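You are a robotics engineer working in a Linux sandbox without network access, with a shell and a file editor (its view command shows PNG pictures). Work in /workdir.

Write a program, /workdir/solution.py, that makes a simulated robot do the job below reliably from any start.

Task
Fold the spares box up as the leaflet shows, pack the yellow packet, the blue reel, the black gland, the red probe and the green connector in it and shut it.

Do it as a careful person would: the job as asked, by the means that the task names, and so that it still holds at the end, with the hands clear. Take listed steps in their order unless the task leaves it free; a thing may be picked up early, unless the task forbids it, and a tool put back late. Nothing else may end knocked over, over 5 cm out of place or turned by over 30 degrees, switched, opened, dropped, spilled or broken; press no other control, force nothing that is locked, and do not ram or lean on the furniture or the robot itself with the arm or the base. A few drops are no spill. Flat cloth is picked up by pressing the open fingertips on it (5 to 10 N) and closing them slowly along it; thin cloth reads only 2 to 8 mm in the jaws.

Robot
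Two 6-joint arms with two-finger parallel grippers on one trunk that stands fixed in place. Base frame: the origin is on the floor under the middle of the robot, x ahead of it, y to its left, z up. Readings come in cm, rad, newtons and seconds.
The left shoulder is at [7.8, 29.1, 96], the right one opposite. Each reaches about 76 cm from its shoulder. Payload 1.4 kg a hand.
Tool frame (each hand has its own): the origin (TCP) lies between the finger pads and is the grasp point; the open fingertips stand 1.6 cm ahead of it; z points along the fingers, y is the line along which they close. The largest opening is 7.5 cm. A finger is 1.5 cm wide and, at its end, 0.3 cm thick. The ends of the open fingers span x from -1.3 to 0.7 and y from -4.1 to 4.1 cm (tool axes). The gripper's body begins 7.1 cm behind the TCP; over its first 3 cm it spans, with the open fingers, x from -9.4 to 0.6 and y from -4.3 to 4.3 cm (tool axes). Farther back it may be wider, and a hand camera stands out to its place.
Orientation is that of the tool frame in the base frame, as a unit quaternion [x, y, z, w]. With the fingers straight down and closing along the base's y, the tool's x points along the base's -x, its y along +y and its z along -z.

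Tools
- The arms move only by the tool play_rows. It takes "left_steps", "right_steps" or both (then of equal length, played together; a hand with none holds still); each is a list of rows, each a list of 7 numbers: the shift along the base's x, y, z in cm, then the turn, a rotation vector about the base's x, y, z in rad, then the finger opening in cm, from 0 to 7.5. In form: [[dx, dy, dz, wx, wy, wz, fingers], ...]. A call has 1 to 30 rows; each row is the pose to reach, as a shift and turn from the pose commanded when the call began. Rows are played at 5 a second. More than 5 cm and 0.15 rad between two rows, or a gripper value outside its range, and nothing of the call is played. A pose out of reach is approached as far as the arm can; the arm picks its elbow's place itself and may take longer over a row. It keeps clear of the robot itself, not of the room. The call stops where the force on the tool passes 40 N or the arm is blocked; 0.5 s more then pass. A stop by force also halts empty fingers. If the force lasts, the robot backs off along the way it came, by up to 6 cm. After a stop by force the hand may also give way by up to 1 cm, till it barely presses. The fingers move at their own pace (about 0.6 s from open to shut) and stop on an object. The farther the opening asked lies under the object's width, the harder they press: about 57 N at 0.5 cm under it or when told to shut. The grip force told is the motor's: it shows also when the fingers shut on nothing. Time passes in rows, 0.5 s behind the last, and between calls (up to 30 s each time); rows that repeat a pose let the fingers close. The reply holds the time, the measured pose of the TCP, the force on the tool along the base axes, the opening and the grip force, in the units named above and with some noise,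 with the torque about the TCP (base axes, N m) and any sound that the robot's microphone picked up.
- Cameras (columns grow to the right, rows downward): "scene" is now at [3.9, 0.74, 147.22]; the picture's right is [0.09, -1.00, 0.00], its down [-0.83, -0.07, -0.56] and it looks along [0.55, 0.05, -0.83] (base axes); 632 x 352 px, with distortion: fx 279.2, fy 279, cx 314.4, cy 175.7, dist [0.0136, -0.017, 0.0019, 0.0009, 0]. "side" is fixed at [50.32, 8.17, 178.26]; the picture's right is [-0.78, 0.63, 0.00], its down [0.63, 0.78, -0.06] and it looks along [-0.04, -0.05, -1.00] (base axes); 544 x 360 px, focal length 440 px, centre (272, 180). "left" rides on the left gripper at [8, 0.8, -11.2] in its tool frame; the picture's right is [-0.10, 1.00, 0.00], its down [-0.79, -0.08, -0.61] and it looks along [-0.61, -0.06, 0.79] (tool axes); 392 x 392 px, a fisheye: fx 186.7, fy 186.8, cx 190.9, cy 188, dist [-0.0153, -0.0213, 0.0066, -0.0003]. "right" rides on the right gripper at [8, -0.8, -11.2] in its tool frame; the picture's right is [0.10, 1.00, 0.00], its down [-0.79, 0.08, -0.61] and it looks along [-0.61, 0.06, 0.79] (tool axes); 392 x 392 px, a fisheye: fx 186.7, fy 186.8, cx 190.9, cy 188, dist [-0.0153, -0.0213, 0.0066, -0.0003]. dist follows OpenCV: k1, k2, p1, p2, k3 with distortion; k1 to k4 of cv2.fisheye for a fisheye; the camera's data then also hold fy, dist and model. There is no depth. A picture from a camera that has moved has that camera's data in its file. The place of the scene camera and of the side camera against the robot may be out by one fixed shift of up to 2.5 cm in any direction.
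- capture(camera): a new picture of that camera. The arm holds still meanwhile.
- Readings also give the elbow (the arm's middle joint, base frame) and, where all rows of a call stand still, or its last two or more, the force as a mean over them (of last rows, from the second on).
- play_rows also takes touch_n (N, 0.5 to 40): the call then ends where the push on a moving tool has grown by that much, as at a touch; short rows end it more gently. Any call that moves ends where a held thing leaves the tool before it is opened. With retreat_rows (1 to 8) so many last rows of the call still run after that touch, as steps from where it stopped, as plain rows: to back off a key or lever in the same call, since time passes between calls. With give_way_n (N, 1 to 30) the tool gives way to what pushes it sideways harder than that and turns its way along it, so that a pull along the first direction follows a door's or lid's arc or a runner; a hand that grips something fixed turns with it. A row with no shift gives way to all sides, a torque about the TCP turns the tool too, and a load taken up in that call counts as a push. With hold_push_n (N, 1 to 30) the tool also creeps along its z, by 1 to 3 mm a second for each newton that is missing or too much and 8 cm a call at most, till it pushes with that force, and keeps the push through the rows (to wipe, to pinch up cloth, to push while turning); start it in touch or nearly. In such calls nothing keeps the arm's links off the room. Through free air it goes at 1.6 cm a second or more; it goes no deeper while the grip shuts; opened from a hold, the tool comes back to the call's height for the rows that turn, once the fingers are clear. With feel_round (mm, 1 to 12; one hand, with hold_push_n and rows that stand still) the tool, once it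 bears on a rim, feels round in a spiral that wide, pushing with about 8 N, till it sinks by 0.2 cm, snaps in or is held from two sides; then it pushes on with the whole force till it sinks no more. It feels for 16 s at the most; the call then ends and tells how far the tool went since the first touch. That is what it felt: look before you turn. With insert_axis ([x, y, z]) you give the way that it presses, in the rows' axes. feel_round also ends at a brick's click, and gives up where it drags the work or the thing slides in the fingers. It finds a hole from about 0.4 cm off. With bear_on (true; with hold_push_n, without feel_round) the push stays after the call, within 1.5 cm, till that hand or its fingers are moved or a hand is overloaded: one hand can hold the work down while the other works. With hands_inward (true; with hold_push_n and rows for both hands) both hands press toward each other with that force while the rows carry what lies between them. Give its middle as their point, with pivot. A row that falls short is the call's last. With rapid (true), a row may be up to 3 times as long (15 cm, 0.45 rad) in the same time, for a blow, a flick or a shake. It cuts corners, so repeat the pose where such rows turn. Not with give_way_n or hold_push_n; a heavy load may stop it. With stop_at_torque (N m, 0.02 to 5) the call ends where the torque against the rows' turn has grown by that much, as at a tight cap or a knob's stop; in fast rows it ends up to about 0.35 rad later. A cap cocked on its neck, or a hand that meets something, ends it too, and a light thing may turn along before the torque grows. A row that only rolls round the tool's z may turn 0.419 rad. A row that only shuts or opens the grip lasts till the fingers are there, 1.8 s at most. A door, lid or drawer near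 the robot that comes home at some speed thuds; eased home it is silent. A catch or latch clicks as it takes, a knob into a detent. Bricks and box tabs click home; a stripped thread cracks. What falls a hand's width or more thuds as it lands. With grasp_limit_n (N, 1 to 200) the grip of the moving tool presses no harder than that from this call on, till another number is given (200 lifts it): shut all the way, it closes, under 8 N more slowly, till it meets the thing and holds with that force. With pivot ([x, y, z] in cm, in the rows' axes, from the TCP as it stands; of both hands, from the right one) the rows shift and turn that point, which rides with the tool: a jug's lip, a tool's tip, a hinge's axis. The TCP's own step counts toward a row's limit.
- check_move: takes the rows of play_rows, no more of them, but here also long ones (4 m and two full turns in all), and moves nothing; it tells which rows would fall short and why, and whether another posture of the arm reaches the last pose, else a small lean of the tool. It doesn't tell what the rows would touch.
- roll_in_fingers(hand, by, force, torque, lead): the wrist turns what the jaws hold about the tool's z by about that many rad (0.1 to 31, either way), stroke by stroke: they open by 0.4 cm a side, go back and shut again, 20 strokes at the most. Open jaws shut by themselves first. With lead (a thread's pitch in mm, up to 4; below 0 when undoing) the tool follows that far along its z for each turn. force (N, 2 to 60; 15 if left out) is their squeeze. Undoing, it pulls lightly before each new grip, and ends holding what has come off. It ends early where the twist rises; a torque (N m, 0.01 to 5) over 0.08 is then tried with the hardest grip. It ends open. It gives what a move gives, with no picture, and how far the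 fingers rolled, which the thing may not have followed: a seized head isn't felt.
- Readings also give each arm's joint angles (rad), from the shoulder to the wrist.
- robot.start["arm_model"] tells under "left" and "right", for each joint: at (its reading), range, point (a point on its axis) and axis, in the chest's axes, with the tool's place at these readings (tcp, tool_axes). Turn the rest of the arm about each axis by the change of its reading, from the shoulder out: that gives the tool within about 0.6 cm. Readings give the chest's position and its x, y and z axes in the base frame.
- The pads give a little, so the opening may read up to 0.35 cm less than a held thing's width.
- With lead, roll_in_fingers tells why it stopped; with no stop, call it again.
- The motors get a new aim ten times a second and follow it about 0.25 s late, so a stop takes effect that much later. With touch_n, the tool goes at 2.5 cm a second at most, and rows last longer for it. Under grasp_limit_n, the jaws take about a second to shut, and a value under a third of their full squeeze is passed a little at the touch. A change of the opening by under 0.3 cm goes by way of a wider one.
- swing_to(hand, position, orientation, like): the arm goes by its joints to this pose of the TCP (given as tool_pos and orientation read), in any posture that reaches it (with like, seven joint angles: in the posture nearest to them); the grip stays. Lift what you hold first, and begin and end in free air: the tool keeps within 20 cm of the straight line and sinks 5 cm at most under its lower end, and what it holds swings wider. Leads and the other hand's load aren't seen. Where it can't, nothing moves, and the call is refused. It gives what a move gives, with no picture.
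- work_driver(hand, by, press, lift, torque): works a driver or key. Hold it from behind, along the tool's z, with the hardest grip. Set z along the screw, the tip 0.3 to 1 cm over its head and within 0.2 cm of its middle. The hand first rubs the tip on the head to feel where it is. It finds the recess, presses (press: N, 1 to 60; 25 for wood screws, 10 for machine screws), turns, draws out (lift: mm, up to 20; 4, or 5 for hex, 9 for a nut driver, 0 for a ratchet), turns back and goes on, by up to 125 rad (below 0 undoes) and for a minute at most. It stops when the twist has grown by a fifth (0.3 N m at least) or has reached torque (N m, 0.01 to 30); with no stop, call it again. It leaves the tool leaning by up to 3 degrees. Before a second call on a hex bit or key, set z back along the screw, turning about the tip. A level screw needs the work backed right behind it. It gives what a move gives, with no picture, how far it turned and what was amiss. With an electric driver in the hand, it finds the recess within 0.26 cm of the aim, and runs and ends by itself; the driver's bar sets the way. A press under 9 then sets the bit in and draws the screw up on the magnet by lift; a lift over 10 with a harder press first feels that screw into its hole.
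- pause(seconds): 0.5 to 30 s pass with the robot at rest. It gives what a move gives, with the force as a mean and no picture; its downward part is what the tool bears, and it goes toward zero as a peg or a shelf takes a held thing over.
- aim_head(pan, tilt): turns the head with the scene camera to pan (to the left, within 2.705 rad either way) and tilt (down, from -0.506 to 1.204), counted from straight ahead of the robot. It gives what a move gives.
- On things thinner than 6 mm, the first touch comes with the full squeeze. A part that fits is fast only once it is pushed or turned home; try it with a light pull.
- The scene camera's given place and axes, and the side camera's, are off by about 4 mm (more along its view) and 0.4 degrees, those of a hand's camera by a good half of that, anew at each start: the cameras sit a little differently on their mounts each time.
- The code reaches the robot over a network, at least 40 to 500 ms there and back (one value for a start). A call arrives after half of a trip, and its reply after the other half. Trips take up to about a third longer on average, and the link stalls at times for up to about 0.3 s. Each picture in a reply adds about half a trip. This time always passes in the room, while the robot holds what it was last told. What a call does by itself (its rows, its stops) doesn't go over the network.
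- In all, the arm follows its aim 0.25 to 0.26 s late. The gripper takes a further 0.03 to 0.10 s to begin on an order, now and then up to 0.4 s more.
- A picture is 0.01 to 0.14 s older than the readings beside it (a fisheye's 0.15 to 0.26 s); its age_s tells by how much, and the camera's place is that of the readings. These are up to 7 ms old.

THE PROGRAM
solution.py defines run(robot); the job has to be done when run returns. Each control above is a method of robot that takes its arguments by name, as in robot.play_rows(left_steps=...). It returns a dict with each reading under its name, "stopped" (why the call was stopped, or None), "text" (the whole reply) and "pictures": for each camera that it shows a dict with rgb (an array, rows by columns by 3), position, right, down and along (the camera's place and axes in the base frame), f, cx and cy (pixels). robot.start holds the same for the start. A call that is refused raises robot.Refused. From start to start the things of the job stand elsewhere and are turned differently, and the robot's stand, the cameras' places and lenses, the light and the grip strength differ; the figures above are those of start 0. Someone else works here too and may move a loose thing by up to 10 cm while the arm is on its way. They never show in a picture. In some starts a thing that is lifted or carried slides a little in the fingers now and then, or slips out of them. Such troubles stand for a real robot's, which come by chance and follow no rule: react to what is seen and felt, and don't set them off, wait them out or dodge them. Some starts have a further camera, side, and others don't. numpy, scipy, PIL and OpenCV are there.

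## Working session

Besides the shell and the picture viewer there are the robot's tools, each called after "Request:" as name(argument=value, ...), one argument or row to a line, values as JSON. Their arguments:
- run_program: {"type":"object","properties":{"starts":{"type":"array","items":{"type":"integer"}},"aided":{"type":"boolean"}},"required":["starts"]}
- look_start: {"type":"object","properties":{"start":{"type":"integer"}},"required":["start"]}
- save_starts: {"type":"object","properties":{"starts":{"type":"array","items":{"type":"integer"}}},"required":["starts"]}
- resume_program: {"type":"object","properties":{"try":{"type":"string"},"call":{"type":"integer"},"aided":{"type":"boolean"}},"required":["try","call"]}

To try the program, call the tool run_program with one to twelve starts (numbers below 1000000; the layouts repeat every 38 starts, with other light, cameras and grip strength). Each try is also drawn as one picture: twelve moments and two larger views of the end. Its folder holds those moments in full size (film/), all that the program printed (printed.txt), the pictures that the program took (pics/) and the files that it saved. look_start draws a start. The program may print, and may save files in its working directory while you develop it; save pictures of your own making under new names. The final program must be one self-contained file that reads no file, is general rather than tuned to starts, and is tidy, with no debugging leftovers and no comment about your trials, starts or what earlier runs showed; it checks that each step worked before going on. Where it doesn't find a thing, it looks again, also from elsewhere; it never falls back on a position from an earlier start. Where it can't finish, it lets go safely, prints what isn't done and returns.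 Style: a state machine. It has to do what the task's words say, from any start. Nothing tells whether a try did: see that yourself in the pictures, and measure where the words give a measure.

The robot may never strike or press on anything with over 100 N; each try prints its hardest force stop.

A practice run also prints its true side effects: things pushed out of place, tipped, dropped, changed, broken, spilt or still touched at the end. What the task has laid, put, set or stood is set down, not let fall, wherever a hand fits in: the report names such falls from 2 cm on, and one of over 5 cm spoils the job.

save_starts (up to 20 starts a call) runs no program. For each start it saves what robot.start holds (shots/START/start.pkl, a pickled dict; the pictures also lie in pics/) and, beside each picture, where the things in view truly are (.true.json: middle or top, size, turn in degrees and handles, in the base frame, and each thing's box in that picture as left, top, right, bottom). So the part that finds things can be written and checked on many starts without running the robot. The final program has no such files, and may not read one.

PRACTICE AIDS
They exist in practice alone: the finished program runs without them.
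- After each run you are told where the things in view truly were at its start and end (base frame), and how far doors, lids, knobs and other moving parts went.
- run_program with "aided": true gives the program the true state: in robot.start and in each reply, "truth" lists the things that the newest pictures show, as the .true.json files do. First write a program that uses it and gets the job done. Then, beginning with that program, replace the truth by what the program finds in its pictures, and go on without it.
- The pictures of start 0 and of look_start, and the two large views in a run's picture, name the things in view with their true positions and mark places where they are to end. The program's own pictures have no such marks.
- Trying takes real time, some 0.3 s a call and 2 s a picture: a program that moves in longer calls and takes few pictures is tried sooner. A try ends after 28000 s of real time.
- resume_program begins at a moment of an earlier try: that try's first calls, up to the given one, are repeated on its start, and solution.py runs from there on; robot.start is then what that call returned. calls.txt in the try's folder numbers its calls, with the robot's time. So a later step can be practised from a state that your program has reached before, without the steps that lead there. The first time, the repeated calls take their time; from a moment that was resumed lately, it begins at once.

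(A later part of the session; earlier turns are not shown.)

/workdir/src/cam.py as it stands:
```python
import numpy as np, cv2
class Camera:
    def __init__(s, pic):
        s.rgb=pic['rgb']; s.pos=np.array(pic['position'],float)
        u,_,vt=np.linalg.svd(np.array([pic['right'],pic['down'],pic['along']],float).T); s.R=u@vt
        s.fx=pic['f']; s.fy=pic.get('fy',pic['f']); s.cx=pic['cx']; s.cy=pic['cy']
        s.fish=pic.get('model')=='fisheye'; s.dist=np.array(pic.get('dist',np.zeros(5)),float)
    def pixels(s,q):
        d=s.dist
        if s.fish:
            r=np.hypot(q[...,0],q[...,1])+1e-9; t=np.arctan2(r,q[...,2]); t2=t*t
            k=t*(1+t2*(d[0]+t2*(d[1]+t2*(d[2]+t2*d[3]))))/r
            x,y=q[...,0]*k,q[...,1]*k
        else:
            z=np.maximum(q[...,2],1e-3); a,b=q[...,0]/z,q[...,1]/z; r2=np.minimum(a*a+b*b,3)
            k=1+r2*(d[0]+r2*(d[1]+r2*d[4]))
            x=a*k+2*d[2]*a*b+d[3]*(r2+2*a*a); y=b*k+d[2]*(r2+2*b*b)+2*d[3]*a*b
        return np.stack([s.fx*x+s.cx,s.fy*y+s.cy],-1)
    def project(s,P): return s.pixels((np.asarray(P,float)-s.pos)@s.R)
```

```bash
cd /workdir && ls && cat solution.py
```

```text
an1.py
an10.py
an11.py
an12.py
an13.py
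an2.py
an3.py
an4.py
an5.py
an6.py
an7.py
an8.py
an9.py
avg.npy
cal
e1.py
fake.py
fing.py
ov.py
pics
pr.sh
rect.py
runs
shots
solution.py
src
start0
tools.py
top.txt
v
import sys,os,time; sys.path.insert(0,'/workdir/src')
from ops3 import *
def run(robot):
    for k in range(9):
        try: os.mkdir('/workdir/var%d'%k); break
        except OSError: pass
    top,F=[(150,15),(155,19),(160,23)][k%3]; print('variant',k,top,F,time.ctime())
    g=Rig(robot,33); park(g)
    carry(g,'yellow packet',50,36); park(g); g.snap('side'); drag(g,38.5,6,190); park(g); g.snap('side')
    first(g,[g.left],'inner wall',(0,-12.93),(0,-1),4.92,goal=14)
    for n,sx in (('left',-1),('right',1)):
        first(g,[g.left],n+' side',(9.15*sx,0),(sx,0),5.1,(0,-2,2,-4,4))
    park(g); g.snap('side'); g.strict=True
    W=hold(g,g.right,V(0,9.5,.28)); over(g,g.left,'left side',(-9.15,-3),(-1,0),5.1,.18,top,F,8)
    g.right.go(W[1],W[0]); park(g); g.snap('side')
    W=hold(g,g.left,V(0,-9.5,.28)); over(g,g.right,'right side',(9.15,3),(1,0),5.1,.18,top,F,8)
    g.left.go(W[1],W[0]); park(g); g.snap('side'); shift(g,g.left,1,40,0,180); park(g); g.snap('side')
    W=hold(g,g.left,V(0,-10.5,.28))
    ear(g,g.right,1,1); ear(g,g.right,-1,1)
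    g.left.go(W[1],W[0]); park(g); g.snap('side')
    W=hold(g,g.right,V(0,4.5,.28))
    ear(g,g.left,-1,-1); ear(g,g.left,1,-1)
    if min(g.now('left front ear'),g.now('right front ear'))>70: front(g,g.left)
    g.right.go(W[1],W[0]); park(g)
    g.snap('side'); print(g.angles(),time.ctime()); print('\n'*3000)
```

```bash
cd /workdir && cat src/geo.py src/rig.py
```

```text
import numpy as np, cv2
from scipy.spatial.transform import Rotation as Rot
X_,Y_,Z_=np.eye(3)
def V(*a): return np.array(a,float)
def unit(v): return np.asarray(v,float)/np.linalg.norm(v)
def turn(axis,deg): return Rot.from_rotvec(unit(axis)*np.radians(deg)).as_matrix()
def rotvec(R): return Rot.from_matrix(R).as_rotvec()
def expm(w): return Rot.from_rotvec(w).as_matrix()
def frame(R=None,p=(0,0,0)):
    T=np.eye(4); T[:3,3]=p
    if R is not None: T[:3,:3]=R
    return T
def inv(T): return frame(T[:3,:3].T,-T[:3,:3].T@T[:3,3])
def app(T,P): return np.asarray(P,float)@T[:3,:3].T+T[:3,3]
def about(p,axis,deg):
    R=turn(axis,deg); p=np.asarray(p,float); return frame(R,p-R@p)
def blend(A,B,t): return frame(expm(rotvec(B[:3,:3]@A[:3,:3].T)*t)@A[:3,:3],A[:3,3]+(B[:3,3]-A[:3,3])*t)
def axes(z,y):
    z=unit(z); y=unit(y-z*np.dot(y,z)); return np.array([np.cross(y,z),y,z]).T
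class Kin:
    def __init__(s,m,chest):
        k=[0,1,3,4,5,6]
        s.at=np.array(m['at'])[k]; s.rng=np.array(m['range'])[k]
        s.pt=app(chest,np.array(m['point'])[k]); s.ax=np.array([unit(a) for a in np.array(m['axis'])[k]])@chest[:3,:3].T
        u,_,vt=np.linalg.svd(np.array(m['tool_axes']).T); s.T0=chest@frame(u@vt,m['tcp'])
        s.K=[np.cross(np.eye(3),a) for a in s.ax]
    def fk(s,q,full=False):
        R=np.eye(3); p=np.zeros(3); P=[];A=[]
        for i in range(6):
            P.append(R@s.pt[i]+p); A.append(R@s.ax[i])
            d=q[i]-s.at[i]; K=s.K[i]; Ri=np.eye(3)+np.sin(d)*K+(1-np.cos(d))*K@K
            p=p+R@(s.pt[i]-Ri@s.pt[i]); R=R@Ri
        T=frame(R,p)@s.T0
        if not full: return T
        P=np.array(P);A=np.array(A)
        return T,np.vstack([np.cross(A,T[:3,3]-P).T,A.T]),P
    def ik(s,T,q=None):
        q=(s.at if q is None else q).copy(); W=V(1,1,1,20,20,20)
        for _ in range(40):
            C,J,_=s.fk(q,True); e=np.r_[T[:3,3]-C[:3,3],rotvec(T[:3,:3]@C[:3,:3].T)]*W
            if np.linalg.norm(e)<0.01: break
            J=J*W[:,None]; d=np.linalg.solve(J.T@J+0.3*np.eye(6),J.T@e)
            q=np.clip(q+d*min(1,0.4/np.abs(d).max()),s.rng[:,0],s.rng[:,1])
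        return q,np.linalg.norm(e)
SIDE={'left':1,'right':-1}
LOW=V(-2.583,-1.536,0.035,-1.536,0.035,-2.059); HIGH=V(3.019,2.059,3.054,1.536,3.107,2.059)
def aik(h,T):
    "closed form; T (...,4,4) -> q (...,6), margin in cm"
    sg=SIDE[h]; x,z,p=T[...,:3,0],T[...,:3,2],T[...,:3,3]
    W=p-16.63*z-4.4*x-V(6,30*sg,96); az=np.arctan2(W[...,1],W[...,0]); c,s=np.cos(az),np.sin(az)
    zr,zt=z[...,0]*c+z[...,1]*s,z[...,1]*c-z[...,0]*s
    phi=np.arctan2(-z[...,2],zr); phi=np.where(phi<-np.pi/2,phi+2*np.pi,phi)
    r=np.hypot(W[...,0],W[...,1])-2-7.4*np.cos(phi); v=W[...,2]+7.4*np.sin(phi); d=np.hypot(r,v)
    bend=np.arccos(np.clip((d*d-26.4**2-25.22**2)/(2*26.4*25.22),-1,1))
    q2=np.pi/2-np.arctan2(v,r)-np.arctan2(25.22*np.sin(bend),26.4+25.22*np.cos(bend)); q3=bend+0.2402
    n=np.stack([np.sin(phi)*c,np.sin(phi)*s,np.cos(phi)],-1)
    q6=-sg*np.arctan2((T[...,:3,1]*n).sum(-1),-(x*n).sum(-1))
    q=np.stack([-sg*az,q2,q3,phi+np.pi/2-q2-q3,np.pi/2+sg*np.arcsin(np.clip(zt,-1,1)),q6],-1)
    return q,np.minimum(51.62-d,15*np.minimum(q-LOW,HIGH-q).min(-1))
import numpy as np, pickle, os
from geo import *
from cam import *
np.set_printoptions(precision=2,suppress=True,linewidth=170)
KQ=V(80,80,80,10,10,10)
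FLEX=np.radians([.15,.04,.06,.48,.48,.48])
TIP=V(.15,0,1.58)
OTHER={'left':'right','right':'left'}
def place(p,R,at=TIP): return frame(R,np.asarray(p,float)-R@at)
def lean(az,tilt=0,roll=0,side=0):
    return turn(Z_,az)@turn(Y_,-tilt)@turn(X_,side)@turn(Z_,roll)@np.diag([-1.,1,-1])
def sind(a): return np.sin(np.radians(a))
def cosd(a): return np.cos(np.radians(a))
class Way:
    def __init__(s,T=None,gap=None,push=None,at=TIP): s.T,s.gap,s.push,s.at=T,gap,push,at
def way(p,R,gap=None,push=None,at=TIP): return Way(place(p,R,at),gap,push,at)
BODY=np.array([[x,y,z] for x in (-9.4,.6) for y in (-4.3,4.3) for z in (-7.1,-10)]+[[-4.4+3*a,3*b,-16.6] for a,b in ((1,0),(-1,0),(0,1),(0,-1))])
class Arm:
    def __init__(s,rig,name,model):
        s.rig,s.name=rig,name; s.kin=Kin(model,frame(None,(0,0,96))); s.dq=np.zeros(6); s.mount=np.eye(4); s.trim=np.zeros(6)
        s.cmd=s.read(); s.grip=min(7.5,s.gap); s.lost=rig.st['clock']>0
    def get(s,k): return s.rig.st[s.name+'_'+k]
    @property
    def gap(s): return s.get('finger_gap')
    def read(s): return frame(Rot.from_quat(s.get('orientation')).as_matrix(),s.get('tool_pos'))
    def joints(s,T): return aik(s.name,inv(s.base)@T)[0]
    def offset(s,T,d):
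        q=aik(s.name,T)[0]; return s.kin.fk(q+d)@inv(s.kin.fk(q))@T
    def error(s,q,push=np.zeros(3),at=TIP):
        T,J,P=s.kin.fk(q,True); A=J[3:].T
        loads=[(1,(P[1]+P[2])/2,-14.7*Z_),(2,(P[2]+P[3])/2,-9.8*Z_),(3,P[4],-7.8*Z_),(5,app(T,(-3,0,-10)),-8.8*Z_),(5,app(T,at),-push)]
        tq=sum((A*np.cross(p-P,F)).sum(1)*(np.arange(6)<=j) for j,p,F in loads)/100
        return s.dq+FLEX*tq
    def pose(s,push=np.zeros(3)):
        T=s.read(); return s.base@s.offset(T,s.error(aik(s.name,T)[0],push))
    def point(s,at=TIP,push=np.zeros(3)): return app(s.pose(push),at)
    def aim(s,w):
        d=s.trim-s.error(s.joints(w.T),np.zeros(3) if w.push is None else w.push,w.at)
        if w.push is not None:
            J=s.kin.fk(s.joints(w.T),True)[1]; d=d+J.T@np.r_[w.push,np.cross(w.T[:3,:3]@w.at,w.push)]/100/KQ
        return s.offset(inv(s.base)@w.T,d)
    def margin(s,ways):
        T=np.array([inv(s.base)@w.T for w in ways]+[s.aim(w) for w in ways if w.push is not None and w.push.any()]); q,m=aik(s.name,T); m=np.minimum(m,15*np.minimum(q-s.dq-LOW,HIGH-q+s.dq).min(-1))
        P=np.einsum('nij,kj->nki',T[:,:3,:3],BODY)+T[:,None,:3,3]
        m=np.minimum(m,np.maximum(P[...,0]-16.5,P[...,2]-90).min(-1))
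        return m.min()
    def go(s,*ways,**kw): return s.rig.move({s:ways},**kw)
    def sync(s):
        if s.lost and s.point()[2]>74:
            T=s.read(); s.rig.take(s.rig.r.swing_to(hand=s.name,position=[float(v) for v in T[:3,3]],orientation=[float(v) for v in Rot.from_matrix(T[:3,:3]).as_quat()],like=s.get('joint angles')))
            print(' sync',T[:3,3]-s.read()[:3,3],end=''); s.cmd=T; s.lost=False
    def settle(s,w,**kw):
        s.sync()
        s.go(w,hold=1,**kw)
        for k in range(4):
            T=s.pose()
            if np.linalg.norm(app(T,w.at)-app(w.T,w.at))<.15 and np.linalg.norm(rotvec(T[:3,:3]@w.T[:3,:3].T))<.02: break
            s.trim=np.clip(s.trim+.8*(s.joints(w.T)-s.joints(T)),-.04,.04); s.go(w,hold=1)
    def travel(s,w,height=86):
        s.trim=np.zeros(6); s.sync()
        def raised(T):
            return frame(None,(0,0,max(0,height-app(T,TIP)[2])))@T
        def near(T):
            for k in range(12):
                if s.margin([Way(T)])>.7: break
                d=unit(V(6,30*SIDE[s.name],0)-T[:3,3]*V(1,1,0))
                T=frame(expm(np.cross(Z_,d)*.05),T[:3,3])@frame(T[:3,:3])
            return T
        A,B=near(raised(s.pose())),near(raised(w.T)); a,b=s.joints(A),s.joints(B); n=int(np.abs(a-b).max()/.25)+1
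        mid=[]
        for t in np.arange(1,n)/n:
            T=s.base@s.kin.fk(a+(b-a)*t); mid.append(Way(near(raised(T))))
        return s.go(Way(A),*mid,Way(B,w.gap),w,step=4,rot=.14)
class Rig:
    def __init__(s,robot,key):
        s.strict=False; s.r=robot; s.st=dict(robot.start); s.T={}; s.take(robot.start)
        m=robot.start.get('arm_model') or pickle.load(open('/workdir/shots/0/start.pkl','rb'))['arm_model']
        s.left,s.right=[Arm(s,h,m[h]) for h in ('left','right')]; s.arms=(s.left,s.right)
        dq,mount,base=pickle.load(open('/workdir/cal/%s.pkl'%key,'rb'))
        for a in s.arms: a.dq,a.mount,a.base=dq[a.name],mount[a.name],base[a.name]
        if robot.start['clock']>0:
            r=robot.play_rows(left_steps=[[0,0,0,0,0,0,s.left.grip]],right_steps=[[0,0,0,0,0,0,s.right.grip]]); s.take(r)
    def take(s,r):
        s.st.update(r); s.fresh=set()
        for t in r.get('truth',[]): s.T[t['name']]=t; s.fresh.add(t['name'])
        return r
    def move(s,paths,step=3.0,rot=0.13,hold=0,ramp=False,**kw):
        seq={a:[] for a in paths}; cur={a:(a.cmd,a.grip) for a in paths}
        for k in range(max(map(len,paths.values()))):
            nxt={}
            for a,p in paths.items():
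                w=p[min(k,len(p)-1)]; nxt[a]=(cur[a][0] if w.T is None else a.aim(w),cur[a][1] if w.gap is None else w.gap)
            n=int(max(max(np.linalg.norm(nxt[a][0][:3,3]-cur[a][0][:3,3])/step,np.linalg.norm(rotvec(nxt[a][0][:3,:3]@cur[a][0][:3,:3].T))/rot) for a in paths)-1e-6)+1
            for a in paths:
                if ramp: n=max(n,int(abs(nxt[a][1]-cur[a][1])/.9)+1)
            for a in paths:
                for i in range(1,n+1):
                    gap=cur[a][1]+(nxt[a][1]-cur[a][1])*(i/n if ramp else 1); last=seq[a][-1][1] if seq[a] else a.grip
                    seq[a].append((blend(cur[a][0],nxt[a][0],i/n),last if ramp and abs(gap-last)<.33 else gap))
            cur=nxt
        for a in seq: seq[a]+=seq[a][-1:]*hold
        for i in range(0,len(seq[a]),30):
            rows={a.name+'_steps':[[*map(float,T[:3,3]-a.cmd[:3,3]),*map(float,rotvec(T[:3,:3]@a.cmd[:3,:3].T)),float(np.clip(g,0,7.5))] for T,g in q[i:i+30]] for a,q in seq.items()}
            r=s.take(s.r.play_rows(**rows,**kw))
            for a,q in seq.items(): a.cmd,a.grip=q[i:i+30][-1]
            odd=[k+': '+str(v) for k,v in r.items() if 'reach' in k or 'sound' in k or 'hear' in k or 'micro' in k]
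            if odd: print(' !',str(odd).split('can: ')[-1][:70],end='')
            if r['stopped'] or any('reach' in k for k in r):
                if r['stopped'] and 'touch_n' not in kw: print(' STOP:',r['stopped'][11:90],s.st['left_force'],s.st['right_force'],end='')
                for a in (s.arms if r['stopped'] else seq): a.cmd=a.read(); a.lost=True
                if s.strict: print('\n'*3000); raise SystemExit
                return False
        return True
    def snap(s,c): return s.take(s.r.capture(camera=c))['pictures'][c]
    def box(s):
        b=s.T['spares box']; yaw=b['yaw']; c=V(*b['centre']); e=[]
        for n,Y in (('lid flap',25.57),('lid',12.27),('inner wall',-12.93)):
            t=s.T.get('spares box '+n)
            if t and t['name'] in s.fresh:
                d=turn(Z_,-yaw)@(V(*t['pivot'])-c)
                if abs(d[1]-Y)<.3: e.append((-d[0]/Y,Y*Y))
        if e: yaw+=np.clip(np.degrees(sum(a*w for a,w in e)/(60+sum(w for a,w in e))),-.5,.5)
        return frame(turn(Z_,yaw),(c[0],c[1],72.0))
    def now(s,n): return s.T['spares box '+n]['now']
    def angles(s):
        b=s.T['spares box']
        return ' '.join('%s=%.0f'%(''.join(w[0] for w in n.split()[2:]).upper(),t['now']) for n,t in sorted(s.T.items()) if 'now' in t and n in s.fresh and abs(t['now'])>1.5)+' box %s %s t%s'%(b['centre'],b['yaw'],b['tilt'])
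    def watch(s,*names):
        for c in ('side','scene','left','right'):
            if all('spares box '+n in s.fresh for n in names): return
            s.snap(c)
```

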